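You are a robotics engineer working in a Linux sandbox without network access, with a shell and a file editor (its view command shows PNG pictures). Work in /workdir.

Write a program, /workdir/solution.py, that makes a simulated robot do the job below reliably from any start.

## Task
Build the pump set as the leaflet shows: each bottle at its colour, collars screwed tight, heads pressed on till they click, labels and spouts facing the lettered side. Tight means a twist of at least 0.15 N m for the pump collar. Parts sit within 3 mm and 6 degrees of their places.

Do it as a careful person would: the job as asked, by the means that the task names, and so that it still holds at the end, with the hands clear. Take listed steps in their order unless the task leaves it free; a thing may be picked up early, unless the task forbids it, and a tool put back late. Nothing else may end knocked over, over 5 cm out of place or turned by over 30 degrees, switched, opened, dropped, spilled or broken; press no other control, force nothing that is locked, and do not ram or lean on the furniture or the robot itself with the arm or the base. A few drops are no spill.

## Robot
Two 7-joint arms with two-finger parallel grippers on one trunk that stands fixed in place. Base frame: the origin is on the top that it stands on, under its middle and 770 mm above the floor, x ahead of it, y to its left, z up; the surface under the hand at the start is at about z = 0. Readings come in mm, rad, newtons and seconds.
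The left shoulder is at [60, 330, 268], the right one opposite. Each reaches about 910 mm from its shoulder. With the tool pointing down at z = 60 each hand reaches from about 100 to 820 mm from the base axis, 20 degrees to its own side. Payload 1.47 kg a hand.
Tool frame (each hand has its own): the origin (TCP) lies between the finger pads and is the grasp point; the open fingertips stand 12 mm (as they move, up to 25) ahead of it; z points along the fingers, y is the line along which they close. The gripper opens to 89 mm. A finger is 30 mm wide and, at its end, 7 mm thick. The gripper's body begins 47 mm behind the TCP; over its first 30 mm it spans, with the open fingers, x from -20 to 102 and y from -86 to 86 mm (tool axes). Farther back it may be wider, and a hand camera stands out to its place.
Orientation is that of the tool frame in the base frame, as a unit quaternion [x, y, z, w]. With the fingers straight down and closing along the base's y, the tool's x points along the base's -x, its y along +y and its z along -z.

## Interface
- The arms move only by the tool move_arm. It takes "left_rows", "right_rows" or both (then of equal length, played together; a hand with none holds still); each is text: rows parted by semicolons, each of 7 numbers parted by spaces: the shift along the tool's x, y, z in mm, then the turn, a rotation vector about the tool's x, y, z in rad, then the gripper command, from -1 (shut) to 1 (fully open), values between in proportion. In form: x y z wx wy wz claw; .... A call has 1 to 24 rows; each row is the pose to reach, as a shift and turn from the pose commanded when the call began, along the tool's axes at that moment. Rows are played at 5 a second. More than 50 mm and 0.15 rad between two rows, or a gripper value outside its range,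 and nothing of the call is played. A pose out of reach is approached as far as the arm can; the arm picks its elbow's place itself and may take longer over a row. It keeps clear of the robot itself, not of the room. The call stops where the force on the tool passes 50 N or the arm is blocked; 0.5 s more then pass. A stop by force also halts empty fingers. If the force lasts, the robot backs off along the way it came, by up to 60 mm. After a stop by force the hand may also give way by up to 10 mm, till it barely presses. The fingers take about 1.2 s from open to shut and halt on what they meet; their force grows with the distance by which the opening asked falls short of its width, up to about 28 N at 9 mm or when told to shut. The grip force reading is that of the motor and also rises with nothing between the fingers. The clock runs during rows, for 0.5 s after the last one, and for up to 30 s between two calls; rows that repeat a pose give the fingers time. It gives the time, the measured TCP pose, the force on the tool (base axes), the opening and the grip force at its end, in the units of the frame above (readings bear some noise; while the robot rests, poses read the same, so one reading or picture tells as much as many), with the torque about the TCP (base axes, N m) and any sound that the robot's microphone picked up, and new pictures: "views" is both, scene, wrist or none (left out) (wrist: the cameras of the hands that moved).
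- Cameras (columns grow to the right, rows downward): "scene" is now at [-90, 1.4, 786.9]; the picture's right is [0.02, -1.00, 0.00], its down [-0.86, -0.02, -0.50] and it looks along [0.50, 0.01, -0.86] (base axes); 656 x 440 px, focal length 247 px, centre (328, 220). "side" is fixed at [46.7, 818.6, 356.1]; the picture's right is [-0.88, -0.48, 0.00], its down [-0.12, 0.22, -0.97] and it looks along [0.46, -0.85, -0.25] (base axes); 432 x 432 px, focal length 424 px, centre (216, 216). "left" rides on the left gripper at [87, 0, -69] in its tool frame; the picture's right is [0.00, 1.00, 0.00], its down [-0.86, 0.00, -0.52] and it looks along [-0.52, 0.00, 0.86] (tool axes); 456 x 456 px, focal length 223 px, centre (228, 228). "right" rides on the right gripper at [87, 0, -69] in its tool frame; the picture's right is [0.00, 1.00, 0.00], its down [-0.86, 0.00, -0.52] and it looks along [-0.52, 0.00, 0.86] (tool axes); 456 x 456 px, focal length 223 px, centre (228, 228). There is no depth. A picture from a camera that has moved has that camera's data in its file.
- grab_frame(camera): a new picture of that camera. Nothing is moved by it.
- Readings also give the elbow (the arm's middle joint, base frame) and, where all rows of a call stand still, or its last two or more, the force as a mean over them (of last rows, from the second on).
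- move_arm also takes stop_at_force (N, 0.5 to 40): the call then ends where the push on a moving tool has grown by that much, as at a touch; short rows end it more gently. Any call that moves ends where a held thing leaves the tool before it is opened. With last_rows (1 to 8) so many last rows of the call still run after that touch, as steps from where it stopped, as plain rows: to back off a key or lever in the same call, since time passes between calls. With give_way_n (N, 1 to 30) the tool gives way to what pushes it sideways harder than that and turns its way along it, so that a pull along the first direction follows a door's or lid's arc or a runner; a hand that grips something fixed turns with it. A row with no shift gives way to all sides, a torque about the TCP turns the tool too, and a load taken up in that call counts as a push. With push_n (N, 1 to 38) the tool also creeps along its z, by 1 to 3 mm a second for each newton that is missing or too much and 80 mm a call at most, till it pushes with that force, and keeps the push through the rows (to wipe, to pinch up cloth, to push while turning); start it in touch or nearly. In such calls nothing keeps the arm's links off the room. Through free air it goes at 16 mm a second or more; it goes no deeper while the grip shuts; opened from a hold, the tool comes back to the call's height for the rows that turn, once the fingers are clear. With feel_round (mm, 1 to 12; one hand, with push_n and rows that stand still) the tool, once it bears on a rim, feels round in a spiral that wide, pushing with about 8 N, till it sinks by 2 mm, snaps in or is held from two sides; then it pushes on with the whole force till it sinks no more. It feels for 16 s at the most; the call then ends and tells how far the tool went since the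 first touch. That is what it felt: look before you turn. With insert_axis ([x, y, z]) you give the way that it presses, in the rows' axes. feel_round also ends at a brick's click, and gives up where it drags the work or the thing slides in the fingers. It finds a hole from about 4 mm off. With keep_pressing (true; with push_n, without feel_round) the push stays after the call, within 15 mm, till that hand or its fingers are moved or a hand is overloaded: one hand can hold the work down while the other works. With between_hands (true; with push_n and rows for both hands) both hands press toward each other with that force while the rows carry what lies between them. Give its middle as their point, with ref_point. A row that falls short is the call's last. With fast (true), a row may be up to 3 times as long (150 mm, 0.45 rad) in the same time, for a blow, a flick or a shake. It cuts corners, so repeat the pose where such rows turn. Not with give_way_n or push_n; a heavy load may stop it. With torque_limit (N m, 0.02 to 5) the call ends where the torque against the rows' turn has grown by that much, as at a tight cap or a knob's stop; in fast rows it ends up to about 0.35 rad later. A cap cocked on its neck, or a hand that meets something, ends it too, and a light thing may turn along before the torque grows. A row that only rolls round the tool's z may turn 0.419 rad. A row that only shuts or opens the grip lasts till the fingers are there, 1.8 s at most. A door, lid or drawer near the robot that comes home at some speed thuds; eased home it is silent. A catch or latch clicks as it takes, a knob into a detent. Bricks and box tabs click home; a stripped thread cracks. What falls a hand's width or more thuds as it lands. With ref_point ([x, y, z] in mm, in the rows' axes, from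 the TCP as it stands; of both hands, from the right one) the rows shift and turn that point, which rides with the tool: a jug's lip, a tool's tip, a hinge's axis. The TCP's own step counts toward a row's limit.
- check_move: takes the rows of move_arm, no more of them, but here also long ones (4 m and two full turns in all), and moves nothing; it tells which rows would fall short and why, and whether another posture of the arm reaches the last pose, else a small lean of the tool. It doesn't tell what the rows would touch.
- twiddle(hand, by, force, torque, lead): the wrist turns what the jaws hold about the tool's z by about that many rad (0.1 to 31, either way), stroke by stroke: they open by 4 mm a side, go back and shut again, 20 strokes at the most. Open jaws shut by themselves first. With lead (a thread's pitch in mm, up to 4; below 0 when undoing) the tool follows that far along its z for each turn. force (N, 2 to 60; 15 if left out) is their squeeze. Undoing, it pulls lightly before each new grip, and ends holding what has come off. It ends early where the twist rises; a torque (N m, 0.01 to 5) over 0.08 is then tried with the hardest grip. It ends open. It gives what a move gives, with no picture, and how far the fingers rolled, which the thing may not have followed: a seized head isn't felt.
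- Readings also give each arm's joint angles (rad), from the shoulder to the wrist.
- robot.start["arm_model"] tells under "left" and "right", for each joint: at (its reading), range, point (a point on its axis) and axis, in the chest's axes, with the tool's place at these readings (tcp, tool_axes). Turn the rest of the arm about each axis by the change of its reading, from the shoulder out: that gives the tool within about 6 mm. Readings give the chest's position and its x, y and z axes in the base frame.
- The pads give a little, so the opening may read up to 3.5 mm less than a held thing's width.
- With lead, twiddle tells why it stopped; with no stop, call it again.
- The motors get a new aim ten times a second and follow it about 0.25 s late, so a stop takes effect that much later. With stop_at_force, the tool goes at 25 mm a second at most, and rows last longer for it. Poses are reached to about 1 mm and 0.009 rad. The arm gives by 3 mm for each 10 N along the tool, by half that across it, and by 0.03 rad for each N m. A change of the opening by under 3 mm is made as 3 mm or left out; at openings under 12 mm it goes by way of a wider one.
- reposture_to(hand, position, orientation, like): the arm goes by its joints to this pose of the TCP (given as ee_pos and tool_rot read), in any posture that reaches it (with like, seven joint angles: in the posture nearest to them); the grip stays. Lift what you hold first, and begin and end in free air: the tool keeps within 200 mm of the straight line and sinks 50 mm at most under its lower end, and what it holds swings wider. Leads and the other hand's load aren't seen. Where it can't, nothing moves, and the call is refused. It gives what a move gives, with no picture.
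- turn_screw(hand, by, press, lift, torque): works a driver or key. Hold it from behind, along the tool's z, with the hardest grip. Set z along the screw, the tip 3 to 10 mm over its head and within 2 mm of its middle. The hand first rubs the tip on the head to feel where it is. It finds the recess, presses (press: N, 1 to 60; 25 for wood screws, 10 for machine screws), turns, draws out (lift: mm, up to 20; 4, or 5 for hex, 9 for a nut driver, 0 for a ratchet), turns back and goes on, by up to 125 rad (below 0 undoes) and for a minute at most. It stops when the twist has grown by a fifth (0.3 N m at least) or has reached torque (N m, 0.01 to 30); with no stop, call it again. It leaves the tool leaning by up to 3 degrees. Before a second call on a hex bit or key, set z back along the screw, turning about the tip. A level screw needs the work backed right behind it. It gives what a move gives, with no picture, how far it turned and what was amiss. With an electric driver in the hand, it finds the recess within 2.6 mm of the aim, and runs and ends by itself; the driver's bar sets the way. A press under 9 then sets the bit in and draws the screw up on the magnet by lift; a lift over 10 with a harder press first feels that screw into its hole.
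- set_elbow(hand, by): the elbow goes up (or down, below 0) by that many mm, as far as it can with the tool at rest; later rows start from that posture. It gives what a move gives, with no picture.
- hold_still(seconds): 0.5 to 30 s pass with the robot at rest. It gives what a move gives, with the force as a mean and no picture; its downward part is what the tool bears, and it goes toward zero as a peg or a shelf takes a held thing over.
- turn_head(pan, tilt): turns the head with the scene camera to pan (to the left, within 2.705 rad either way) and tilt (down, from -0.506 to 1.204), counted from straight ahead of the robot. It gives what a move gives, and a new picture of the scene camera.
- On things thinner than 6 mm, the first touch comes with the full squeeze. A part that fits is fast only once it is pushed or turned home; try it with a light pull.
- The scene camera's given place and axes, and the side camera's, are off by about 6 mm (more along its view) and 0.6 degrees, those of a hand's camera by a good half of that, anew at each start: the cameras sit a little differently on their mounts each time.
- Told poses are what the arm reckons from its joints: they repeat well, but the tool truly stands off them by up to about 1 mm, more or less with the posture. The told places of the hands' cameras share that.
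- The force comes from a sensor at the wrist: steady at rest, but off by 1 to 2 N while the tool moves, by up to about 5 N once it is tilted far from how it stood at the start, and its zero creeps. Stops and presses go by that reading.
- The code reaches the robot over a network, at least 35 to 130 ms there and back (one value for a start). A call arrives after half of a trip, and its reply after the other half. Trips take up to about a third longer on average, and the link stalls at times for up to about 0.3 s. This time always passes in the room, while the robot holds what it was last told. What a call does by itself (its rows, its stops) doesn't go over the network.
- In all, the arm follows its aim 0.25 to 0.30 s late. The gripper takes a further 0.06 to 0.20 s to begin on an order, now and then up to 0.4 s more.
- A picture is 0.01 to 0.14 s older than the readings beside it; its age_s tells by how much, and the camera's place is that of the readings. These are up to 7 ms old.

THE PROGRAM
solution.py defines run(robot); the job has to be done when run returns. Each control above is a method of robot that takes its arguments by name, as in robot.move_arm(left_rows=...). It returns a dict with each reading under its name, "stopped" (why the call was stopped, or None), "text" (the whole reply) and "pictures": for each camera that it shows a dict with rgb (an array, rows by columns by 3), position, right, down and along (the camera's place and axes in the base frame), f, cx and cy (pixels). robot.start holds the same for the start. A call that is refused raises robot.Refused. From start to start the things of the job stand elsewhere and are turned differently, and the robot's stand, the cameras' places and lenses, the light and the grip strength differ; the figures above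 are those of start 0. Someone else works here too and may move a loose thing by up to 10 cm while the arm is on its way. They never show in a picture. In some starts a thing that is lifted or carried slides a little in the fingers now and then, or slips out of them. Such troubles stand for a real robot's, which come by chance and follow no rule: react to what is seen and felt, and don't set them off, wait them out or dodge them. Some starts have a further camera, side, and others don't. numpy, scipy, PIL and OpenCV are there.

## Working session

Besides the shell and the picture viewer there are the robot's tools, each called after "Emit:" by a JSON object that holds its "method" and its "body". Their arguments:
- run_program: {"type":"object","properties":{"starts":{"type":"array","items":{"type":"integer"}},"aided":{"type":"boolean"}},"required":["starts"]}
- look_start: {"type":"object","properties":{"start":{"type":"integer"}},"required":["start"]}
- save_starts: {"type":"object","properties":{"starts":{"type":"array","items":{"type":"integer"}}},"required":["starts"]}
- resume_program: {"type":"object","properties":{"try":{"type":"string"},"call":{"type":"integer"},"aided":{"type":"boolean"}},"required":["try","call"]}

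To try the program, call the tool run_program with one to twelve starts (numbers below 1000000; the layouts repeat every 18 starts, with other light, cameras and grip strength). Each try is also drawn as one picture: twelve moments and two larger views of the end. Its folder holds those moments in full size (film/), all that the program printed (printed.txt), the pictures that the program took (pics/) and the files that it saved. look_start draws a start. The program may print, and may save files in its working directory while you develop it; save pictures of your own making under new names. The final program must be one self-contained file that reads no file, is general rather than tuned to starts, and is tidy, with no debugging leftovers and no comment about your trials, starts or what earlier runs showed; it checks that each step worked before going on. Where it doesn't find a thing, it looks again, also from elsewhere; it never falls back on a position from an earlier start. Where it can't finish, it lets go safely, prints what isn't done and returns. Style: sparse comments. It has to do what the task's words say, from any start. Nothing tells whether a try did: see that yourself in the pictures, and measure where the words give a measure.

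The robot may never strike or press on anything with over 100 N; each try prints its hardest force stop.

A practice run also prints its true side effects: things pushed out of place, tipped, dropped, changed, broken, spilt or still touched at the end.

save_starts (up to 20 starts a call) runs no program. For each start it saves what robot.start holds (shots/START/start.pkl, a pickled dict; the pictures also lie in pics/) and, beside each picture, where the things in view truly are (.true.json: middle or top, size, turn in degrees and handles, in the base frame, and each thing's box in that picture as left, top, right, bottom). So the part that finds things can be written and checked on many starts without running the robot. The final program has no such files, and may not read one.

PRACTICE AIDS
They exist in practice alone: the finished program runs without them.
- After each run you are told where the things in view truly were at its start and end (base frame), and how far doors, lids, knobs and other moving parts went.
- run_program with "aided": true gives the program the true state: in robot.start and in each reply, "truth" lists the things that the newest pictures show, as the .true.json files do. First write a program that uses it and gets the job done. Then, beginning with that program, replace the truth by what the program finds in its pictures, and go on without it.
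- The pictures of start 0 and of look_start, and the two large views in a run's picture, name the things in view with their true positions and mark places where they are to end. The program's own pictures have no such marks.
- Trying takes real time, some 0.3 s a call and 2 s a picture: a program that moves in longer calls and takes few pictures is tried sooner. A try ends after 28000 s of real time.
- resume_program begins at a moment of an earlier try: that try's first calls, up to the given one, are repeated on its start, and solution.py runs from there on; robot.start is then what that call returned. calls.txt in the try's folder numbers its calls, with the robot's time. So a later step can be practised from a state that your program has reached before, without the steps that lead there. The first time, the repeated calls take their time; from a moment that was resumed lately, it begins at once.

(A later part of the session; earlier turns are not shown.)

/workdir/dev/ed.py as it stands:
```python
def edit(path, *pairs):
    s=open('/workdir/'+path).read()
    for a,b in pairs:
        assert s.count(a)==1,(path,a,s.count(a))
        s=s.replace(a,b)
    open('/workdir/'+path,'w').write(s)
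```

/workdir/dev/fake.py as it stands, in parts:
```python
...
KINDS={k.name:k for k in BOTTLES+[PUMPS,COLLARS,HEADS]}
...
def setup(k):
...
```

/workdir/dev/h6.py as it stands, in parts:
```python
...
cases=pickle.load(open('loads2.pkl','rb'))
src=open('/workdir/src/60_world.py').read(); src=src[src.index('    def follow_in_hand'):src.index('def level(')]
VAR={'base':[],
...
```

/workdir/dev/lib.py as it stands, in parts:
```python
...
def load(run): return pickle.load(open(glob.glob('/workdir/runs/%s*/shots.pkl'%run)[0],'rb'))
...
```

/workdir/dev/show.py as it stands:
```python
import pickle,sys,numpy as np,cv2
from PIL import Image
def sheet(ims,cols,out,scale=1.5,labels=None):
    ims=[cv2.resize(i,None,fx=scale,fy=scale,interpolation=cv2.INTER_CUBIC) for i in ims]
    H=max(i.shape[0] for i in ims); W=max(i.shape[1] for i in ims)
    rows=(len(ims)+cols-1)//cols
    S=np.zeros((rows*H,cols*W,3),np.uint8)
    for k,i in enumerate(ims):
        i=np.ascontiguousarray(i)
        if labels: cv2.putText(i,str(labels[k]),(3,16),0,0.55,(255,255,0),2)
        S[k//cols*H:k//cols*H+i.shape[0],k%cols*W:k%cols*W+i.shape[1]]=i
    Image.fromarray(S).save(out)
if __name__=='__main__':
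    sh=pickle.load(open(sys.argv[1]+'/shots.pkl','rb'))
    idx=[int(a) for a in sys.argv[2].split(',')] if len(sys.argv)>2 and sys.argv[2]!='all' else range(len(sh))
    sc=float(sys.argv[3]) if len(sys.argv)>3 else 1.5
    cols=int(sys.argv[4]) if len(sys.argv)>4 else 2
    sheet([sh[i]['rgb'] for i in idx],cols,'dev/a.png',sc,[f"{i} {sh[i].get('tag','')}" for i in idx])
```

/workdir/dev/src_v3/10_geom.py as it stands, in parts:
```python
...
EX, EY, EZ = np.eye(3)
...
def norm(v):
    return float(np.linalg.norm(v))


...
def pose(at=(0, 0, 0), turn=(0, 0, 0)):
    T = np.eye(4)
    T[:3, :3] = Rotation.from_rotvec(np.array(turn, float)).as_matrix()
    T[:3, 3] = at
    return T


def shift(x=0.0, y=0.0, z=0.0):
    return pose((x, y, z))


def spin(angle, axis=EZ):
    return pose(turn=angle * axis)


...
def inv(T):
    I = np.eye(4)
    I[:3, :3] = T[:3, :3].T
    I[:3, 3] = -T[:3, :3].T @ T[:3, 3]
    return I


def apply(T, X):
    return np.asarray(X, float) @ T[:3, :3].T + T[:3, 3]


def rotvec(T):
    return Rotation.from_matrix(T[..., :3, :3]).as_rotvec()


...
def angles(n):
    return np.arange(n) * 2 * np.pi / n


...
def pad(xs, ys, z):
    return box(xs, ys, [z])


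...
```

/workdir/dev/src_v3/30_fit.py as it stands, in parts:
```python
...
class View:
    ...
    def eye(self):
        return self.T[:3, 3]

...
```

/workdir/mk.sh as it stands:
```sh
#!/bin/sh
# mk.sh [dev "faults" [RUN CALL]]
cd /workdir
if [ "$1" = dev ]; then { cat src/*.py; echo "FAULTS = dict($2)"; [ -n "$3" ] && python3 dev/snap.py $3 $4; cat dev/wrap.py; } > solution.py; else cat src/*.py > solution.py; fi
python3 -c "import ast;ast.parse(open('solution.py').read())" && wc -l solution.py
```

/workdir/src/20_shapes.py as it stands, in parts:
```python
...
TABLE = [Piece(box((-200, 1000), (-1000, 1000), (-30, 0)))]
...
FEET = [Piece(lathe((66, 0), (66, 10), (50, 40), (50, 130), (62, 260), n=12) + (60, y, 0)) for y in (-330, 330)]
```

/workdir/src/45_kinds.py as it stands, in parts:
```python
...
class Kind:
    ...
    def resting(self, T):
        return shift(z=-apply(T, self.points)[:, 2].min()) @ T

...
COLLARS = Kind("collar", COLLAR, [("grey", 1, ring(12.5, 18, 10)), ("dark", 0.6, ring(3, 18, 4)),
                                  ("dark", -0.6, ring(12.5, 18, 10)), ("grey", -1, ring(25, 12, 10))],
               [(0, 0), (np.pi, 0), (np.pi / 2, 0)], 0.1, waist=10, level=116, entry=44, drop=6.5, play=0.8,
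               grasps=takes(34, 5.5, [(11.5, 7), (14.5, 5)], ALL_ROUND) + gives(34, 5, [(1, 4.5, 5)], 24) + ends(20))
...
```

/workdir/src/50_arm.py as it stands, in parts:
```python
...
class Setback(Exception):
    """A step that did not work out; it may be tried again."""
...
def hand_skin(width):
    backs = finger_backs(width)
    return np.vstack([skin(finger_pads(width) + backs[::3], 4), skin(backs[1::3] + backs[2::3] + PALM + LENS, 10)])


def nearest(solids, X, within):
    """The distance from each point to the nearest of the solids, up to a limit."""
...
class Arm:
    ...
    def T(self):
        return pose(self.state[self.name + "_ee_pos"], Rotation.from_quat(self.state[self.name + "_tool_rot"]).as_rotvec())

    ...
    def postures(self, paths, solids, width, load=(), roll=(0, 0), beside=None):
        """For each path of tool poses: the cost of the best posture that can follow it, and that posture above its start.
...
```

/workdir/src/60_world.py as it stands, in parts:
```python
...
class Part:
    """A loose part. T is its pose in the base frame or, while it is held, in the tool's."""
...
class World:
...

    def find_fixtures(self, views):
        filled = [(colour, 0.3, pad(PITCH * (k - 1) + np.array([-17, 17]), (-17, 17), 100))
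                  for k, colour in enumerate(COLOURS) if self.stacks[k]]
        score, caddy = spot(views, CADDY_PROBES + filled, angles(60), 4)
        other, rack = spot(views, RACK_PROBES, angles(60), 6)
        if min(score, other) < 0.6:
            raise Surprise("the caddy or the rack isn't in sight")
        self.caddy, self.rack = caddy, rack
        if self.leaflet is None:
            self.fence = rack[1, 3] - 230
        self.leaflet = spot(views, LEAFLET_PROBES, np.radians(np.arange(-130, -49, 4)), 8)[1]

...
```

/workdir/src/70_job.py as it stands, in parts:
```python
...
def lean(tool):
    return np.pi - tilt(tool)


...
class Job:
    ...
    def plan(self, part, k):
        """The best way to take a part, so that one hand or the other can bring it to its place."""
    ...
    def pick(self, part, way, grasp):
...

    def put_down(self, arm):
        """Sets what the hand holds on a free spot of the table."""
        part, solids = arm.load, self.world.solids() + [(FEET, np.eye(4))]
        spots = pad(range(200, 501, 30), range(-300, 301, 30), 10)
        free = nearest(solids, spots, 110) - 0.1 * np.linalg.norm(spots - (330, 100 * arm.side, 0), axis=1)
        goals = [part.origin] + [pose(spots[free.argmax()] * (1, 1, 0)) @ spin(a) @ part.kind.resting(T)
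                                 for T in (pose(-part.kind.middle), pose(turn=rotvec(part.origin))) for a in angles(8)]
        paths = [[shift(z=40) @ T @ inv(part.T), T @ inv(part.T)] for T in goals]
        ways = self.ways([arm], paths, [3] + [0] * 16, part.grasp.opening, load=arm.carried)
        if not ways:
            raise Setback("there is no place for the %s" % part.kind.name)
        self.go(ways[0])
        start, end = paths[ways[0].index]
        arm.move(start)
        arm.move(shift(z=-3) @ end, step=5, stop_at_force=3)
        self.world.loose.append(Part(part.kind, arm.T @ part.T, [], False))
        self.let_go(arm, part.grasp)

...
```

```bash
cd /workdir/dev; cat fake.py; cat lib.py; cat snap.py
```

```text
from lib import *
from xl import ARM_MODEL
KINDS={k.name:k for k in BOTTLES+[PUMPS,COLLARS,HEADS]}
class Fake:
    class Refused(Exception): pass
    def __init__(s):
        s.start={'arm_model':ARM_MODEL,'chest position':[0,0,268]}; s.ch={n:Chain(ARM_MODEL[n],np.array([0,0,268.])) for n in('left','right')}; s.q={}; s.w={'left':OPEN,'right':OPEN}; s.want=0; s.calls=0
        for n in s.ch: s.q[n]=s.ch[n].at.copy(); s.start.update(s.rep(n))
    def rep(s,n):
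        T=s.ch[n].forward(s.q[n][None])[2][0]; s.calls+=1
        return {n+'_ee_pos':T[:3,3],n+'_tool_rot':Rotation.from_matrix(T[:3,:3]).as_quat(),n+'_joint angles':s.q[n],n+'_grip_width':s.w[n],'stopped':None,'text':'heard: snap'}
    def reposture_to(s,hand,like,**k): s.q[hand]=np.array(like); return s.rep(hand)
    def grab_frame(s,**k): return None
    def twiddle(s,hand,**k): s.w[hand]=49; return dict(s.rep(hand),stopped='torque')
    def move_arm(s,left_rows=None,right_rows=None,**k):
        n='left' if left_rows else 'right'; rows=np.array([r.split() for r in (left_rows or right_rows).split(';')],float); T0=s.ch[n].forward(s.q[n][None])[2][0]
        for r in rows:
            q,miss=s.ch[n].solve(s.q[n][None],(T0@pose(r[:3],r[3:6]))[None],8); s.q[n]=q[0]
        if miss[0]>1: print('    short',n,miss,q.round(1),[sys._getframe(i).f_code.co_name for i in (3,4)])
        s.w[n]=s.want if rows[-1,6]==-1 else (rows[-1,6]+1)*44.5
        return dict(s.rep(n),stopped='torque' if 'torque_limit' in k else None)
def setup(k):
    r=Fake(); j=Job(r); d=pickle.load(open('world_%d.pkl'%k,'rb')); w=j.world
    w.caddy,w.rack,w.leaflet,w.fence=d['caddy'],d['rack'],d['leaflet'],d['fence']; w.loose=[Part(KINDS[n],T,[],True) for n,T in d['parts']]
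    for a in j.arms: r.q[a.name]=a.rest; a.state.update(r.rep(a.name))
    j.stale=False; j.examine=lambda p:setattr(p,'T',p.kind.resting(p.T) if apply(p.T,p.kind.points)[:,2].min()<-2 else p.T); j.check_load=lambda a:None; j.aim=lambda kind,k,v:w.seat(kind,k); j.check_seat=lambda kind,k,v:w.seat(kind,k)
    w.track=lambda *a:None; w.track_caddy=lambda *a:None; Arm.look=lambda s:None
    w.on_seat=lambda kind,k,*a:Body([],w.seat(kind,k),[0]*6); j.check_labels=lambda:None
    def survey(): j.stale=False
    j.survey=survey
    return r,j
if __name__=='__main__':
  for k in map(int,sys.argv[1].split(',')):
    r,j=setup(k); out=[]; t0=time.time()
    pick,ways_in,go,ho=j.pick,j.ways_in,j.go,j.hand_over
    def p(part,way,grasp):
        r.want=grasp.width; out.append('%s%s%s%.1f'%(part.kind.name[0] if part.kind is not PUMPS else 'd',way.arm.name[0].upper(),{TAKE:'',GIVE:'g',CLEAR:'x'}[grasp.use],way.cost)); pick(part,way,grasp)
    def g(way):
        if sys._getframe(1).f_code.co_name in('insert','hand_over'): out[-1]+='>%.1f'%way.cost
        go(way)
    def h(giver,kk):
        r.want=24.8 if giver.load.kind is HEADS else r.want; return ho(giver,kk)
    j.pick,j.go,j.hand_over=p,g,h
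    for name,step,*args in j.steps():
        for _ in range(3):
          try:
            if step==j.tighten: r.want=34
            step(*args); break
          except Setback as e: out.append('FAIL(%s)'%(e))
        else: break
    print(k,'%.0fs'%(time.time()-t0),r.calls,' '.join(out),flush=True)
import glob,pickle,sys,json,time
for _f in sorted(glob.glob('/workdir/src/*.py')): exec(compile(open(_f).read(),_f,'exec'))
sys.path.insert(0,'/workdir/dev')
from show import sheet
def camT(p):
    return frame(p['position'],p['along'],p['right'])
def draw(view,bodies,scale=3,crop=None,span=1.5):
    im=cv2.resize(view.rgb.astype('u1'),None,fx=scale,fy=scale,interpolation=cv2.INTER_CUBIC)
    allp=[]
    for body in bodies:
        P,n,t=body.outline(view)
        if not len(P): continue
        at=view.pixels(apply(body.seen_from(view),P)); o,s=find_edges(view,at,n,t,span); allp.append(at)
        for a,oo,ss in zip(at,o,s):
            cv2.circle(im,tuple(np.round(((a+.5)*scale-.5)*16).astype(int)),14,(0,255,0) if ss>10 and abs(oo)<.9 else (255,0,255),-1,cv2.LINE_AA,4)
    if crop is not None:
        c=np.vstack(allp).mean(0) if allp else view.centre
        M=np.float32([[1,0,crop*scale/2-c[0]*scale],[0,1,crop*scale/2-c[1]*scale]]).round()
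        im=cv2.warpAffine(im,M,(int(crop*scale),)*2)
    return im
def load(run): return pickle.load(open(glob.glob('/workdir/runs/%s*/shots.pkl'%run)[0],'rb'))
def mkview(s,mount):
    st=s['state']; n=s['cam']
    carrier=frame(s['position'],s['along'],s['right'])@inv(CAMERA); carrier[:3,3]=st[n+'_ee_pos']
    return View(s,mount,carrier,st[n+'_grip_width'])
def truthT(t):
    off={'pump caddy':(0,0,20),'pump collar':(0,0,10),'pump head':(0,-13.5,11.2),'dip tube pump':(0,0,-31),'pump parts rack':(0,0,56),'leaflet':(0,0,133),'bottle board':(0,0,4)}.get(t['name'],(0,0,56))
    return pose(t['centre'],(0,0,np.radians(t['yaw'])))@pose(-np.array(off,float))
def tget(s,n): return [truthT(t) for t in s['truth'] if t['name']==n]
def fmt(T): return '%s yaw %.1f tilt %.1f'%(T[:3,3].round(1),np.degrees(heading(T)),np.degrees(tilt(T)))
np.set_printoptions(suppress=True,linewidth=160)
RUNS=sorted(glob.glob('/workdir/runs/01[56]_start*'),key=lambda r:int(r.split('start')[1]))
def loadrun(r): return pickle.load(open(r+'/shots.pkl','rb')),pickle.load(open(r+'/known.pkl','rb'))
import pickle,sys,numpy as np
S=pickle.load(open('/workdir/runs/%s/snaps.pkl'%sys.argv[1],'rb')); n=int(sys.argv[2])
keys=sorted(S); k=max(x for x in keys if x<=n); s=S[k]
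lines=[l for l in open('/workdir/runs/%s/log.txt'%sys.argv[1]) if l.startswith('== call')]
s['step']=max(i for i,l in enumerate(lines) if int(l.split()[2])<=n)
def plain(x):
    if isinstance(x,dict): return {k:plain(v) for k,v in x.items() if k!='load'}
    if isinstance(x,(list,tuple)): return [plain(v) for v in x]
    if isinstance(x,(np.ndarray,np.generic)): return x.tolist()
    return x
print('SNAP =',repr(plain(s)))
```

```bash
cd /workdir; cat src/20_shapes.py; cat dev/g2.py
```

```text
# ---------------------------------------------------------------- shapes

# Weights on the outward slope of red, green, blue and warmth at an outline.
DARK, PALE = np.array([1, 1, 1, 0]) / 3, np.array([0, 0, -0.4, 0.8])
CAMERA = frame((87, 0, -69.3), (-0.5168, 0, 0.8561), EY)
OPEN = 88.8


def reach(width):
    """How far the fingertips stand ahead of the TCP."""
    return float(np.interp(width, (0, 10, 20, 34, 48, 70, 89), (24.3, 25.1, 25.3, 24.8, 23.2, 18.8, 12.1)))


def rounded(half_x, zs, ys, r):
    a = np.linspace(0, np.pi / 2, 5)
    return np.array([(sx * (half_x - r + r * np.cos(t)), y, z + sz * r * (np.sin(t) - 1))
                     for sx in (-1, 1) for z, sz in zip(zs, (-1, 1)) for t in a for y in ys])


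def finger_pads(width):
    tip, y = reach(width), width / 2
    return [Piece(points * (1, side, 1), DARK) for side in (-1, 1) for points in (
        rounded(15, (tip - 37, tip - 0.4), (y, y + 1.8), 3), rounded(16, (tip - 39, tip), (y + 1.8, y + 6.5), 3))]


def finger_backs(width):
    tip, y = reach(width), width / 2
    knee = (np.interp(width, (0, 25, 89), (54, 63, 86)), np.interp(width, (0, 25, 89), (-38, -42, -65)))
    parts = [box((-12, 12), (y + 6, y + 13), (tip - 45, tip - 9)),
             np.vstack([box((-16, 16), (y, y + 15), (tip - 38, tip - 52)), box((-16, 16), (8, 34), (-50,))]),
             np.vstack([box((-8, 8), (y + 6, y + 18), (tip - 39,)), box((-8, 8), (knee[0],), (knee[1] - 8, knee[1] + 6)),
                        box((-8, 8), (30, 52), (-75,))])]
    return [Piece(points * (1, side, 1)) for side in (-1, 1) for points in parts]


PALM = [Piece(np.vstack([box((-28, 28), (-48, 48), (-44,)), box((-38, 38), (-52, 52), (-120, -155))]))]
LENS = [Piece(np.vstack([box((72, 106), (-16, 16), (-64, -100)), box((30,), (-8, 8), (-130,))])),
        Piece(box((-61, -30), (-20, 20), (-78, -120)))]

PITCH, POCKET, CADDY_TOP = 74.0, 25.0, 40.0
CADDY = [Piece(box((-115, 115), (-40, 40), (0, CADDY_TOP)), PALE)]
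for _x in (-PITCH, 0, PITCH):
    CADDY += [Piece(pad((_x - POCKET, _x + POCKET), (-POCKET, POCKET), CADDY_TOP), DARK, EZ),
              Piece(pad((_x - 20, _x + 20), (-36, -29), CADDY_TOP), DARK, EZ)]

COLOURS = ("teal", "purple", "orange")
THREAD = 6.0

# Each part has its z along its axis and its label or spout toward -y.
BOTTLE = [Piece(np.vstack([rounded(h, (-h, h), (z,), 2.6)[:, (0, 2, 1)]
                           for h, z in ((20.4, 0), (23, 2.6), (23, 91.6), (21.7, 93))])),
          Piece(lathe((12, 93), (12, 112.2))), Piece(ring(9.2, 112.2), DARK, EZ)]

PUMP = [Piece(lathe((2.6, -97), (3.1, -96), (3.1, -38.5), n=16), PALE),
        Piece(lathe((3.6, -38.5), (7.6, -28.5), (7.6, 0), n=24), PALE), Piece(lathe((11.9, 0), (11.9, 2.5)), PALE),
        Piece(lathe((7.2, 2.5), (7.2, 19.5), n=24), PALE), Piece(lathe((4, 19.5), (4, 34.7), (3.2, 35.7), n=24), PALE)]

PUMP_TOP = [Piece(piece.points) for piece in PUMP[2:]]

COLLAR = [Piece(lathe((16.9, 0), (16.9, 15.5), (15.6, 20))), Piece(ring(8.2, 20), DARK, EZ), Piece(ring(15.5, 20), None, EZ),
          Piece(ring(13.3, 0), DARK, -EZ), Piece(ring(16.8, 0), None, -EZ)]


def tube(*spine):
    return np.vstack([apply(frame(at, way, EX), ring(3.5, 0, 12)) for at, way in spine])


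HEAD = [Piece(lathe((8.6, 0), (8.6, 11.3), n=24), DARK),
        Piece(lathe((9, 11.3), (12.2, 13), (12.2, 21.8), (11.2, 22.8))),
        Piece(tube(((0, -10, 18.9), -EY), ((0, -32.5, 17.1), (0, -1, -0.3))), DARK),
        Piece(tube(((0, -32.5, 17.1), (0, -1, -0.3)), ((0, -37.4, 12), (0, -1, -1))), DARK)]

SHELF_TOP, SHELF_Y, PUMP_PITCH, BOARD_TOP = 112.0, 90.0, 62.0, 8.0
BOARD = Piece(box((-105, 105), (-125, 125), (0, BOARD_TOP)))
SHELF = [Piece(box(xs, (65, 115), (low, SHELF_TOP))) for xs, low in (((-100, 100), 104), ((-100, -92), 0), ((92, 100), 0))]
PEGS = [Piece(lathe((3, BOARD_TOP), (3, 19), n=8) + (x, -68, 0)) for x in (-PUMP_PITCH, 0, PUMP_PITCH)]
RACK, RACK_FACES = [BOARD] + SHELF + PEGS, [BOARD, Piece(pad((-100, 100), (65, 115), SHELF_TOP), None, EZ)]
TABLE = [Piece(box((-200, 1000), (-1000, 1000), (-30, 0)))]
LEAFLET = [Piece(np.vstack([pad((-210, 210), (-97, 97), 0), pad((-210, 210), (25, 50), 267)]))]
MAST = [Piece(box((-80, 85), (-45, 45), (0, 70))), Piece(box((-130, 25), (-45, 45), (0, 900)))]
# The arms stay within these bounds: walls ahead and to the sides, and a wall shelf on brackets to the right.
BOUNDS = [Piece(box((740, 1200), (-1200, 1200), (0, 1200))), Piece(box((-600, 900), (850, 1200), (0, 1200))),
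          Piece(box((-600, 480), (-1200, -360), (715, 1200))),
          Piece(np.vstack([pad((-600, 900), (-1200, -560), 720), pad((-600, 900), (-1200, -720), 480),
                           pad((-600, 900), (-1200, -720), 0)]))]
FEET = [Piece(lathe((66, 0), (66, 10), (50, 40), (50, 130), (62, 260), n=12) + (60, y, 0)) for y in (-330, 330)]
from fake import *
for lay in (11,6):
 r,j=setup(lay); w=j.world
 for kind in (COLLARS,HEADS):
  for y in (44,52,60,70,80,90,100,110,122):
    out=[]
    for a in (angles(1) if kind is COLLARS else (0,1.57,.7)):
      for x in (-60,0,70):
        T=w.rack@shift(x,y,8)@spin(a); p=Part(kind,T,[],True); w.loose=[p]; t=time.time()
        way,g=j.plan(p,0); out.append('%s%.0f/%.1f'%(g.use[3:6],way.cost,lean(T@g.T)) if way else '-')
    print(lay,kind.name,y,out,'%.1fs'%(time.time()-t),flush=True)
```

```bash
cd /workdir/dev; export OMP_NUM_THREADS=1 OPENBLAS_NUM_THREADS=1; cat > p1.py <<'E'
from fake import *
r,j=setup(13); w=j.world
S=pickle.load(open('../runs/033_start103/snaps.pkl','rb'))[294]
w.caddy,w.rack,w.leaflet,w.fence=S['caddy'],S['rack'],S['leaflet'],S['fence']
w.loose=[Part(KINDS[n],T,[],True) for n,T,s in S['parts']]; w.stacks=[[KINDS[n] for n in s] for s in S['stacks']]
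p=[p for p in w.loose if p.kind is COLLARS and p.T[0,3]>300][0]
way,g=j.plan(p,1); print(way,g.use,g.opening)
r.want=g.width; j.pick(p,way,g); arm=way.arm; print(arm.T.round(2))
ways=j.ways
def W(arms,paths,costs,width,**k):
    solids=w.solids(); X=hand_skin(width); around=solids+[(FEET+TABLE,np.eye(4))]
    for path in paths: print(path[-1][:3,3].round(), round(lean(path[-1]),2), nearest(around,apply(path[-1],X),9).min().round(1), arm.postures([path],solids,width,arm.carried)[0])
    return ways(arms,paths,costs,width,**k)
j.ways=W
j.put_down(arm)
E
python3 p1.py
```

```text
Way(cost=np.float64(17.552178327753758), index=np.int64(9), arm=<lib.Arm object at 0x7f8d08650e10>, posture=array([0.27970867, 0.34061676, 0.00301843, 1.64833988, 0.21398485, 1.92469955, 0.27548008])) to get it out of a tight spot 40
[[   0.7    -0.     -0.72  406.32]
 [   0.     -1.      0.   -172.4 ]
 [  -0.72   -0.     -0.7   119.42]
 [   0.      0.      0.      1.  ]]
[ 328. -172.   39.] 0.8 4.9 [0.2068057]
[ 485. -183.   31.] 0.8 -0.2 [inf]
[ 483. -171.   31.] 0.8 -13.0 [inf]
[ 473. -165.   31.] 0.8 -32.2 [inf]
[ 461. -167.   31.] 0.8 -0.2 [0.70993245]
[ 455. -177.   31.] 0.8 -3.1 [inf]
[ 457. -189.   31.] 0.8 -3.9 [inf]
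[ 467. -195.   31.] 0.8 -0.2 [inf]
[ 479. -193.   31.] 0.8 -0.2 [inf]
[ 486. -180.   31.] 0.8 -0.2 [inf]
[ 481. -169.   31.] 0.8 -26.1 [inf]
[ 470. -164.   31.] 0.8 -19.7 [inf]
[ 459. -169.   31.] 0.8 -2.8 [inf]
[ 454. -180.   31.] 0.8 -3.1 [inf]
[ 459. -191.   31.] 0.8 -0.2 [inf]
[ 470. -196.   31.] 0.8 -0.2 [inf]
[ 481. -191.   31.] 0.8 -0.2 [inf]Traceback (most recent call last):
  File "/workdir/dev/p1.py", line 15, in <module>
    j.put_down(arm)
    ~~~~~~~~~~^^^^^
  File "/workdir/src/70_job.py", line 305, in put_down
    raise Setback("there is no place for the %s" % part.kind.name)
lib.Setback: there is no place for the collar
```

```bash
cd /workdir/dev; export OMP_NUM_THREADS=1 OPENBLAS_NUM_THREADS=1; python3 - <<'E'
from ed import edit
edit('src/70_job.py',
('''    def put_down(self, arm):
        """Sets what the hand holds on a free spot of the table."""
        part, solids = arm.load, self.world.solids() + [(FEET, np.eye(4))]
        spots = pad(range(200, 501, 30), range(-300, 301, 30), 10)
        free = nearest(solids, spots, 110) - 0.1 * np.linalg.norm(spots - (330, 100 * arm.side, 0), axis=1)
        goals = [part.origin] + [pose(spots[free.argmax()] * (1, 1, 0)) @ spin(a) @ part.kind.resting(T)
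                                 for T in (pose(-part.kind.middle), pose(turn=rotvec(part.origin))) for a in angles(8)]
        paths = [[shift(z=40) @ T @ inv(part.T), T @ inv(part.T)] for T in goals]
        ways = self.ways([arm], paths, [3] + [0] * 16, part.grasp.opening, load=arm.carried)
        if not ways:
            raise Setback("there is no place for the %s" % part.kind.name)
''','''    def put_down(self, arm):
        """Sets what the hand holds on a free spot of the table."""
        part, kind = arm.load, arm.load.kind
        lies = [kind.resting(turn @ pose(-kind.middle)) for turn in (np.eye(4), pose(turn=rotvec(part.origin)))]
        for spot in self.world.free_spots((330, 100 * arm.side, 0)):
            goals = [pose(spot + rise * EZ) @ spin(a) @ lie for rise in (0, 6, 12) for lie in lies for a in angles(8)]
            paths = [[shift(z=40) @ T @ inv(part.T), T @ inv(part.T)] for T in goals]
            ways = self.ways([arm], paths, np.repeat((0, 3, 6), 16), part.grasp.opening, load=arm.carried)
            if ways:
                break
        else:
            raise Setback("there is no place for the %s" % kind.name)
'''),
('''        self.world.loose.append(Part(part.kind, arm.T @ part.T, [], False))
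''','''        self.world.loose.append(Part(kind, kind.resting(arm.T @ part.T), [], False))
'''))
edit('src/60_world.py',
('''    def find_fixtures(self, views):''','''    def free_spots(self, near):
        """Places on the table with room around them, the best first."""
        spots = pad(range(200, 501, 30), range(-300, 301, 30), 0)
        room = nearest(self.solids() + [(FEET, np.eye(4))], spots + 4 * EZ, 110)
        merit = np.where(room > 45, room - 0.1 * np.linalg.norm(spots - near, axis=1), -np.inf)
        while merit.max() > -np.inf:
            yield spots[merit.argmax()]
            merit[np.linalg.norm(spots - spots[merit.argmax()], axis=1) < 80] = -np.inf

    def find_fixtures(self, views):'''))
E
sed -i 's/^    for path in paths: print/    for path in paths[:0]: print/' p1.py; echo 'print(arm.T.round(2), [fmt(p.T) for p in w.loose]); print(list(w.free_spots((330,-100,0))))
j.ways=ways; way,g=j.plan(w.loose[-1],1); print(way,g.use)' >> p1.py; python3 p1.py; grep -n "def resting" -A2 ../src/45_kinds.py; grep -n "def pad" -B1 -A3 ../src/10_geom.py
```

```text
Way(cost=np.float64(17.552178327753758), index=np.int64(9), arm=<lib.Arm object at 0x7f80b4c54e10>, posture=array([0.27970867, 0.34061676, 0.00301843, 1.64833988, 0.21398485, 1.92469955, 0.27548008])) to get it out of a tight spot 40
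[[   0.7    -0.     -0.72  406.32]
 [   0.     -1.      0.   -172.4 ]
 [  -0.72   -0.     -0.7   119.42]
 [   0.      0.      0.      1.  ]]
[[  -0.4     0.82    0.41  416.34]
 [   0.57    0.57   -0.59 -103.02]
 [  -0.72    0.     -0.7   110.2 ]
 [   0.      0.      0.      1.  ]] ['[240.4 -35.4   7. ] yaw 9.4 tilt 29.4', '[ 137.6 -111.9    6.9] yaw -33.3 tilt 0.0', '[ 159.1 -236.1    7.1] yaw 81.4 tilt 0.0', '[166.  -43.6   6.9] yaw -179.9 tilt 0.0', '[ 470. -180.    0.] yaw 135.0 tilt 0.0']
[array([350.,  90.,   0.]), array([260.,  60.,   0.]), array([ 440., -270.,    0.]), array([ 410., -120.,    0.]), array([ 350., -300.,    0.]), array([ 500., -120.,    0.]), array([ 260., -300.,    0.]), array([410.,  30.,   0.]), array([410., 150.,   0.]), array([200., 300.,   0.]), array([410., 300.,   0.])]
Way(cost=np.float64(0.12664353650392546), index=np.int64(50), arm=<lib.Arm object at 0x7f80b4c54e10>, posture=array([ 0.3474325 , -0.10743843,  0.00321366,  2.15650668,  0.00029528,  1.0925117 ,  0.35043364])) to put it in its place
77:    def resting(self, T):
78-        return shift(z=-apply(T, self.points)[:, 2].min()) @ T
79-
110-
111:def pad(xs, ys, z):
112-    return box(xs, ys, [z])
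113-
114-
```

```bash
cd /workdir; ./mk.sh dev "drop=2, label=1, spout=1, caddy=1"
```

```text
1987 solution.py
```

Emit:
{"method": "run_program", "body": {"starts": [103,90,91,92,94,95], "aided": true}}

```text
start 103: the program ran to its end; ended at 1481 s after 889 calls; force stops 0; side effects: none; picture: runs/034_start103/film.png
truly, at the start (base frame, mm): pump caddy middle [260.0, 206.0, 20.0], turned -159.0 degrees; teal pump bottle middle [262.0, 363.0, 64.0], turned 141.0 degrees; dip tube pump middle [312.0, -79.0, 81.0], turned -90.0 degrees; purple pump bottle middle [342.0, 378.0, 64.0], turned -137.0 degrees; dip tube pump middle [312.0, -141.0, 81.0], turned -90.0 degrees; orange pump bottle middle [166.0, 426.0, 64.0], turned -99.0 degrees; dip tube pump middle [312.0, -203.0, 81.0], turned -90.0 degrees; pump collar middle [239.0, -31.0, 16.0], turned -142.0 degrees; pump head middle [166.0, -30.0, 19.0], turned -180.0 degrees; pump collar middle [182.0, -188.0, 18.0], turned -179.0 degrees; pump head middle [130.0, -123.0, 19.0], turned -33.0 degrees; pump collar middle [250.0, -229.0, 18.0], turned 148.0 degrees; pump head middle [172.0, -238.0, 19.0], turned 81.0 degrees; leaflet middle [560.0, 155.0, 133.0], turned -92.0 degrees; pump parts rack middle [222.0, -141.0, 56.0], turned -90.0 degrees; bottle board middle [264.0, 392.0, 4.0], turned -87.0 degrees
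truly, at the end (base frame, mm): pump caddy middle [260.0, 206.0, 20.0], turned -159.0 degrees; teal pump bottle middle [329.0, 233.0, 68.0], turned -159.0 degrees; dip tube pump middle [329.0, 234.0, 93.0], turned -40.0 degrees; purple pump bottle middle [259.0, 206.0, 68.0], turned -160.0 degrees; dip tube pump middle [260.0, 206.0, 93.0], turned -40.0 degrees; orange pump bottle middle [191.0, 180.0, 68.0], turned -161.0 degrees; dip tube pump middle [191.0, 180.0, 93.0], turned -11.0 degrees; pump collar middle [329.0, 233.0, 120.0], turned -139.0 degrees; pump head middle [324.0, 247.0, 160.0], turned -158.0 degrees; pump collar middle [259.0, 206.0, 120.0], turned -113.0 degrees; pump head middle [255.0, 218.0, 160.0], turned -159.0 degrees; pump collar middle [191.0, 180.0, 120.0], turned -38.0 degrees; pump head middle [186.0, 193.0, 161.0], turned -159.0 degrees; striped box lid middle [205.0, -665.0, 377.0], turned -115.0 degrees; striped box middle [205.0, -665.0, 325.0], turned -115.0 degrees; sand satin eyeshadow palette lid middle [165.0, -584.0, 205.0], turned to -0.0 degrees (shut 0.0, open 115.0)
truly, parts that move: sand satin eyeshadow palette lid turns from 0 (shut) to 115 (open) degrees: -0 at the start, -0 to -0 on the way, -0 at the end; white drawer unit top drawer slides from 0 (shut) to 250 (open) mm: -0 at the start, -0 to -0 on the way, -0 at the end
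** label
[215] the purple bottle's label faces another way
** drop pump [191. 180. 326.]
[361] the pump slipped from the fingers
[431] the pump isn't where it was seen
[504] the pump isn't where it was seen
[578] the pump isn't where it was seen
[673] the collar wasn't taken
[955] the collar isn't where it was seen
[1051] the collar lies awkwardly
** drop collar [366. -38. 364.]
[1090] the collar slipped from the fingers
[1385] the head lies awkwardly
** askew [np.float64(0.5)]
The pump set is built.

start 90: the program ran to its end; ended at 1226 s after 754 calls; force stops 0; side effects: none; picture: runs/034_start90/film.png
truly, at the start (base frame, mm): pump caddy middle [366.0, 63.0, 20.0], turned 28.0 degrees; teal pump bottle middle [343.0, 367.0, 64.0], turned 156.0 degrees; dip tube pump middle [455.0, -138.0, 81.0], turned -90.0 degrees; purple pump bottle middle [402.0, 281.0, 64.0], turned -161.0 degrees; dip tube pump middle [455.0, -200.0, 81.0], turned -90.0 degrees; orange pump bottle middle [219.0, 232.0, 24.0], turned 175.0 degrees; dip tube pump middle [455.0, -262.0, 81.0], turned -90.0 degrees; pump collar middle [335.0, -89.0, 16.0], turned 161.0 degrees; pump head middle [268.0, -100.0, 19.0], turned 149.0 degrees; pump collar middle [378.0, -225.0, 18.0], turned -25.0 degrees; pump head middle [281.0, -200.0, 19.0], turned -90.0 degrees; pump collar middle [378.0, -313.0, 16.0], turned -7.0 degrees; pump head middle [264.0, -353.0, 11.0], turned 56.0 degrees; pump parts rack middle [365.0, -200.0, 56.0], turned -90.0 degrees; hair roller middle [350.0, -554.0, 133.0], turned 180.0 degrees; hair roller middle [300.0, -554.0, 133.0], turned 180.0 degrees
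truly, at the end (base frame, mm): pump caddy middle [366.0, 63.0, 20.0], turned 28.0 degrees; teal pump bottle middle [301.0, 30.0, 68.0], turned 27.0 degrees; dip tube pump middle [432.0, 98.0, 93.0], turned -131.0 degrees; purple pump bottle middle [366.0, 64.0, 68.0], turned 28.0 degrees; dip tube pump middle [301.0, 31.0, 93.0], turned -32.0 degrees; orange pump bottle middle [432.0, 98.0, 68.0], turned 27.0 degrees; dip tube pump middle [366.0, 65.0, 93.0], turned -27.0 degrees; pump collar middle [366.0, 64.0, 120.0], turned 141.0 degrees; pump head middle [372.0, 53.0, 160.0], turned 28.0 degrees; pump collar middle [301.0, 30.0, 120.0], turned 86.0 degrees; pump head middle [307.0, 19.0, 160.0], turned 28.0 degrees; pump collar middle [432.0, 98.0, 120.0], turned 22.0 degrees; pump head middle [438.0, 86.0, 160.0], turned 28.0 degrees; sand satin eyeshadow palette lid middle [265.0, -634.0, 205.0], turned to -0.0 degrees (shut 0.0, open 115.0); sand satin eyeshadow palette middle [265.0, -634.0, 197.0], turned -90.0 degrees; hair roller middle [250.0, -554.0, 133.0], turned 180.0 degrees
truly, parts that move: sand satin eyeshadow palette lid turns from 0 (shut) to 115 (open) degrees: -0 at the start, -0 to -0 on the way, -0 at the end; white drawer unit top drawer slides from 0 (shut) to 250 (open) mm: -0 at the start, -0 to -0 on the way, -0 at the end
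** drop purple bottle [366.  63. 291.]
[174] the purple bottle slipped from the fingers
** label
[381] the orange bottle's label faces another way
** drop pump [ 455. -138.  161.]
[469] the pump has turned in the fingers
** caddy
[696] the caddy has moved
The pump set is built.

start 91: the program ran to its end; ended at 1008 s after 615 calls; force stops 0; side effects: none; picture: runs/034_start91/film.png
truly, at the start (base frame, mm): pump caddy middle [378.0, 75.0, 20.0], turned 88.0 degrees; teal pump bottle middle [406.0, 288.0, 64.0], turned -70.0 degrees; dip tube pump middle [465.0, -132.0, 81.0], turned -91.0 degrees; purple pump bottle middle [482.0, 300.0, 64.0], turned 176.0 degrees; dip tube pump middle [463.0, -194.0, 81.0], turned -91.0 degrees; orange pump bottle middle [329.0, 300.0, 64.0], turned -148.0 degrees; dip tube pump middle [462.0, -256.0, 81.0], turned -91.0 degrees; pump collar middle [380.0, -131.0, 18.0], turned -91.0 degrees; pump head middle [334.0, -108.0, 19.0], turned -171.0 degrees; pump collar middle [378.0, -193.0, 18.0], turned -91.0 degrees; pump head middle [202.0, -188.0, 11.0], turned -18.0 degrees; pump collar middle [377.0, -255.0, 18.0], turned -91.0 degrees; pump head middle [317.0, -245.0, 19.0], turned 5.0 degrees; pump parts rack middle [373.0, -192.0, 56.0], turned -91.0 degrees; bottle board middle [375.0, 272.0, 4.0], turned -90.0 degrees; leaflet middle [700.0, 153.0, 133.0], turned -97.0 degrees
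truly, at the end (base frame, mm): pump caddy middle [378.0, 75.0, 20.0], turned 88.0 degrees; teal pump bottle middle [376.0, 2.0, 68.0], turned 89.0 degrees; dip tube pump middle [376.0, 1.0, 93.0], turned -33.0 degrees; purple pump bottle middle [378.0, 75.0, 68.0], turned 91.0 degrees; dip tube pump middle [378.0, 75.0, 93.0], turned -59.0 degrees; orange pump bottle middle [380.0, 149.0, 68.0], turned 88.0 degrees; dip tube pump middle [380.0, 149.0, 93.0], turned -32.0 degrees; pump collar middle [376.0, 2.0, 120.0], turned -83.0 degrees; pump head middle [392.0, 75.0, 161.0], turned 88.0 degrees; pump collar middle [380.0, 149.0, 120.0], turned -71.0 degrees; pump head middle [393.0, 149.0, 160.0], turned 88.0 degrees; pump collar middle [378.0, 75.0, 120.0], turned -75.0 degrees; pump head middle [389.0, 1.0, 161.0], turned 89.0 degrees; sand satin eyeshadow palette lid middle [265.0, -634.0, 205.0], turned to -0.0 degrees (shut 0.0, open 115.0); sand satin eyeshadow palette middle [265.0, -634.0, 197.0], turned -90.0 degrees; hair roller middle [250.0, -554.0, 133.0], turned 180.0 degrees
truly, parts that move: sand satin eyeshadow palette lid turns from 0 (shut) to 115 (open) degrees: -0 at the start, -0 to -0 on the way, -0 at the end; white drawer unit top drawer slides from 0 (shut) to 250 (open) mm: -0 at the start, -0 to -0 on the way, -0 at the end
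** label
[204] the orange bottle's label faces another way
** drop collar [376.   2. 198.]
[373] the collar slipped from the fingers
** caddy
[514] the caddy has moved
** askew [np.float64(-1.0)]
** drop head [ 199. -202.   60.]
[824] the head slipped from the fingers
The pump set is built.

start 92: the program ran to its end; ended at 1758 s after 986 calls; force stops 0; side effects: none; picture: runs/034_start92/film.png
truly, at the start (base frame, mm): pump caddy middle [275.0, 108.0, 20.0], turned -131.0 degrees; teal pump bottle middle [305.0, 380.0, 64.0], turned -90.0 degrees; dip tube pump middle [405.0, -138.0, 81.0], turned -90.0 degrees; purple pump bottle middle [433.0, 383.0, 64.0], turned -89.0 degrees; dip tube pump middle [405.0, -200.0, 81.0], turned -90.0 degrees; orange pump bottle middle [183.0, 388.0, 64.0], turned -94.0 degrees; dip tube pump middle [405.0, -262.0, 81.0], turned -90.0 degrees; pump collar middle [290.0, -88.0, 16.0], turned 45.0 degrees; pump head middle [134.0, -119.0, 11.0], turned -19.0 degrees; pump collar middle [296.0, -244.0, 18.0], turned -123.0 degrees; pump head middle [231.0, -200.0, 19.0], turned -90.0 degrees; pump collar middle [287.0, -313.0, 16.0], turned -144.0 degrees; pump head middle [197.0, -259.0, 19.0], turned 150.0 degrees; pump parts rack middle [315.0, -200.0, 56.0], turned -90.0 degrees; leaflet middle [590.0, 69.0, 133.0], turned -80.0 degrees; bottle board middle [305.0, 380.0, 4.0], turned -90.0 degrees
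truly, at the end (base frame, mm): pump caddy middle [275.0, 108.0, 20.0], turned -131.0 degrees; teal pump bottle middle [323.0, 164.0, 68.0], turned -129.0 degrees; dip tube pump middle [323.0, 164.0, 93.0], turned -40.0 degrees; purple pump bottle middle [276.0, 108.0, 68.0], turned -130.0 degrees; dip tube pump middle [276.0, 108.0, 93.0], turned -9.0 degrees; orange pump bottle middle [228.0, 52.0, 68.0], turned -131.0 degrees; dip tube pump middle [226.0, 52.0, 93.0], turned -71.0 degrees; pump collar middle [388.0, -79.0, 17.0], turned 142.0 degrees; pump head middle [134.0, -119.0, 11.0], turned -19.0 degrees; pump collar middle [323.0, 164.0, 120.0], turned -90.0 degrees; pump head middle [231.0, -200.0, 19.0], turned -90.0 degrees; pump collar middle [276.0, 108.0, 120.0], turned -83.0 degrees; pump head middle [197.0, -259.0, 19.0], turned 150.0 degrees; sand satin eyeshadow palette lid middle [215.0, -634.0, 205.0], turned to -0.0 degrees (shut 0.0, open 115.0); sand satin eyeshadow palette middle [215.0, -634.0, 197.0], turned -90.0 degrees; striped box lid middle [255.0, -715.0, 377.0], turned -115.0 degrees
truly, parts that move: sand satin eyeshadow palette lid turns from 0 (shut) to 115 (open) degrees: -0 at the start, -0 to -0 on the way, -0 at the end; white drawer unit top drawer slides from 0 (shut) to 250 (open) mm: -0 at the start, -0 to -0 on the way, -0 at the end
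** drop teal bottle [325. 162. 290.]
[138] the teal bottle slipped from the fingers
** caddy
** drop collar [289. -80. 233.]
[506] the collar slipped from the fingers
[703] no collar is within reach
[772] the collar isn't where it was seen
[859] the collar isn't where it was seen
[951] the collar isn't where it was seen
[1016] the collar isn't where it was seen
[1089] the collar isn't where it was seen
[1182] the collar isn't where it was seen
[1250] the collar isn't where it was seen
[1324] the collar isn't where it was seen
[1398] the collar isn't where it was seen
[1486] the collar isn't where it was seen
[1565] the collar isn't where it was seen
[1655] the collar isn't where it was seen
[1750] the collar isn't where it was seen
Gave up: the collar isn't where it was seen.
Not done: the collar of the orange bottle; tightening the orange bottle's collar; the head of the teal bottle; the head of the purple bottle; the head of the orange bottle; the check of the teal bottle's spout; the check of the purple bottle's spout; the check of the orange bottle's spout.

start 94: the program ran to its end; ended at 1004 s after 623 calls; force stops 0; side effects: none; picture: runs/034_start94/film.png
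truly, at the start (base frame, mm): pump caddy middle [352.0, 43.0, 20.0], turned 120.0 degrees; teal pump bottle middle [349.0, 281.0, 64.0], turned 2.0 degrees; dip tube pump middle [468.0, -162.0, 81.0], turned -89.0 degrees; purple pump bottle middle [448.0, 267.0, 64.0], turned -90.0 degrees; dip tube pump middle [470.0, -224.0, 81.0], turned -89.0 degrees; orange pump bottle middle [261.0, 327.0, 64.0], turned -81.0 degrees; dip tube pump middle [471.0, -286.0, 81.0], turned -89.0 degrees; pump collar middle [394.0, -160.0, 18.0], turned -134.0 degrees; pump head middle [277.0, -164.0, 19.0], turned -89.0 degrees; pump collar middle [367.0, -237.0, 18.0], turned -62.0 degrees; pump head middle [240.0, -258.0, 8.0], turned -45.0 degrees; pump collar middle [386.0, -288.0, 18.0], turned -89.0 degrees; pump head middle [284.0, -302.0, 19.0], turned -18.0 degrees; pump parts rack middle [380.0, -226.0, 56.0], turned -89.0 degrees; leaflet middle [637.0, -43.0, 133.0], turned -92.0 degrees; bottle board middle [325.0, 301.0, 4.0], turned -90.0 degrees
truly, at the end (base frame, mm): pump caddy middle [352.0, 43.0, 20.0], turned 120.0 degrees; teal pump bottle middle [390.0, -20.0, 68.0], turned 120.0 degrees; dip tube pump middle [390.0, -21.0, 93.0], turned -106.0 degrees; purple pump bottle middle [352.0, 45.0, 68.0], turned 120.0 degrees; dip tube pump middle [353.0, 44.0, 93.0], turned 8.0 degrees; orange pump bottle middle [314.0, 107.0, 68.0], turned 123.0 degrees; dip tube pump middle [315.0, 108.0, 93.0], turned -175.0 degrees; pump collar middle [314.0, 107.0, 120.0], turned -90.0 degrees; pump head middle [402.0, -14.0, 160.0], turned 121.0 degrees; pump collar middle [390.0, -20.0, 120.0], turned 12.0 degrees; pump head middle [327.0, 114.0, 160.0], turned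 120.0 degrees; pump collar middle [352.0, 45.0, 120.0], turned -74.0 degrees; pump head middle [364.0, 51.0, 160.0], turned 121.0 degrees; sand satin eyeshadow palette lid middle [265.0, -684.0, 205.0], turned to -0.0 degrees (shut 0.0, open 115.0); hair roller middle [250.0, -604.0, 133.0], turned 180.0 degrees; sand satin eyeshadow palette middle [265.0, -684.0, 197.0], turned -90.0 degrees
truly, parts that move: sand satin eyeshadow palette lid turns from 0 (shut) to 115 (open) degrees: -0 at the start, -0 to -0 on the way, -0 at the end; white drawer unit top drawer slides from 0 (shut) to 250 (open) mm: -0 at the start, -0 to -0 on the way, -0 at the end
** drop purple bottle [352.  43. 291.]
[161] the purple bottle slipped from the fingers
** drop pump [391. -21. 326.]
[359] the pump slipped from the fingers
** caddy
[468] the caddy has moved
[894] the head lies awkwardly
** askew [np.float64(-2.5)]
The pump set is built.

start 95: the program ran to its end; ended at 929 s after 565 calls; force stops 0; side effects: none; picture: runs/034_start95/film.png
truly, at the start (base frame, mm): pump caddy middle [333.0, 39.0, 20.0], turned -1.0 degrees; teal pump bottle middle [344.0, 256.0, 64.0], turned -65.0 degrees; dip tube pump middle [475.0, -160.0, 81.0], turned -90.0 degrees; purple pump bottle middle [464.0, 233.0, 64.0], turned -97.0 degrees; dip tube pump middle [475.0, -222.0, 81.0], turned -90.0 degrees; orange pump bottle middle [252.0, 221.0, 64.0], turned -96.0 degrees; dip tube pump middle [476.0, -284.0, 81.0], turned -90.0 degrees; pump collar middle [390.0, -161.0, 18.0], turned -90.0 degrees; pump head middle [292.0, -142.0, 19.0], turned 150.0 degrees; pump collar middle [425.0, -218.0, 18.0], turned 58.0 degrees; pump head middle [272.0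, -212.0, 19.0], turned 46.0 degrees; pump collar middle [330.0, -338.0, 15.0], turned 102.0 degrees; pump head middle [302.0, -286.0, 19.0], turned -90.0 degrees; pump parts rack middle [385.0, -223.0, 56.0], turned -90.0 degrees; hair roller middle [350.0, -604.0, 133.0], turned 180.0 degrees; hair roller middle [300.0, -604.0, 133.0], turned 180.0 degrees
truly, at the end (base frame, mm): pump caddy middle [333.0, 39.0, 20.0], turned -1.0 degrees; teal pump bottle middle [260.0, 40.0, 68.0], turned 0.0 degrees; dip tube pump middle [259.0, 40.0, 93.0], turned -30.0 degrees; purple pump bottle middle [334.0, 39.0, 68.0], turned -1.0 degrees; dip tube pump middle [333.0, 40.0, 93.0], turned -31.0 degrees; orange pump bottle middle [407.0, 38.0, 68.0], turned 0.0 degrees; dip tube pump middle [407.0, 38.0, 93.0], turned -29.0 degrees; pump collar middle [260.0, 40.0, 120.0], turned -148.0 degrees; pump head middle [333.0, 26.0, 160.0], turned 0.0 degrees; pump collar middle [334.0, 39.0, 120.0], turned -43.0 degrees; pump head middle [407.0, 24.0, 160.0], turned -1.0 degrees; pump collar middle [407.0, 38.0, 120.0], turned 140.0 degrees; pump head middle [259.0, 27.0, 160.0], turned -1.0 degrees; sand satin eyeshadow palette lid middle [265.0, -684.0, 205.0], turned to -0.0 degrees (shut 0.0, open 115.0); hair roller middle [250.0, -604.0, 133.0], turned 180.0 degrees; sand satin eyeshadow palette middle [265.0, -684.0, 197.0], turned -90.0 degrees
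truly, parts that move: sand satin eyeshadow palette lid turns from 0 (shut) to 115 (open) degrees: -0 at the start, -0 to -0 on the way, -0 at the end
** label
** drop orange bottle [405.  38. 290.]
[202] the orange bottle slipped from the fingers
[388] the orange bottle didn't go in
** drop collar [ 390. -162.  229.]
[517] the collar slipped from the fingers
The pump set is built.
```

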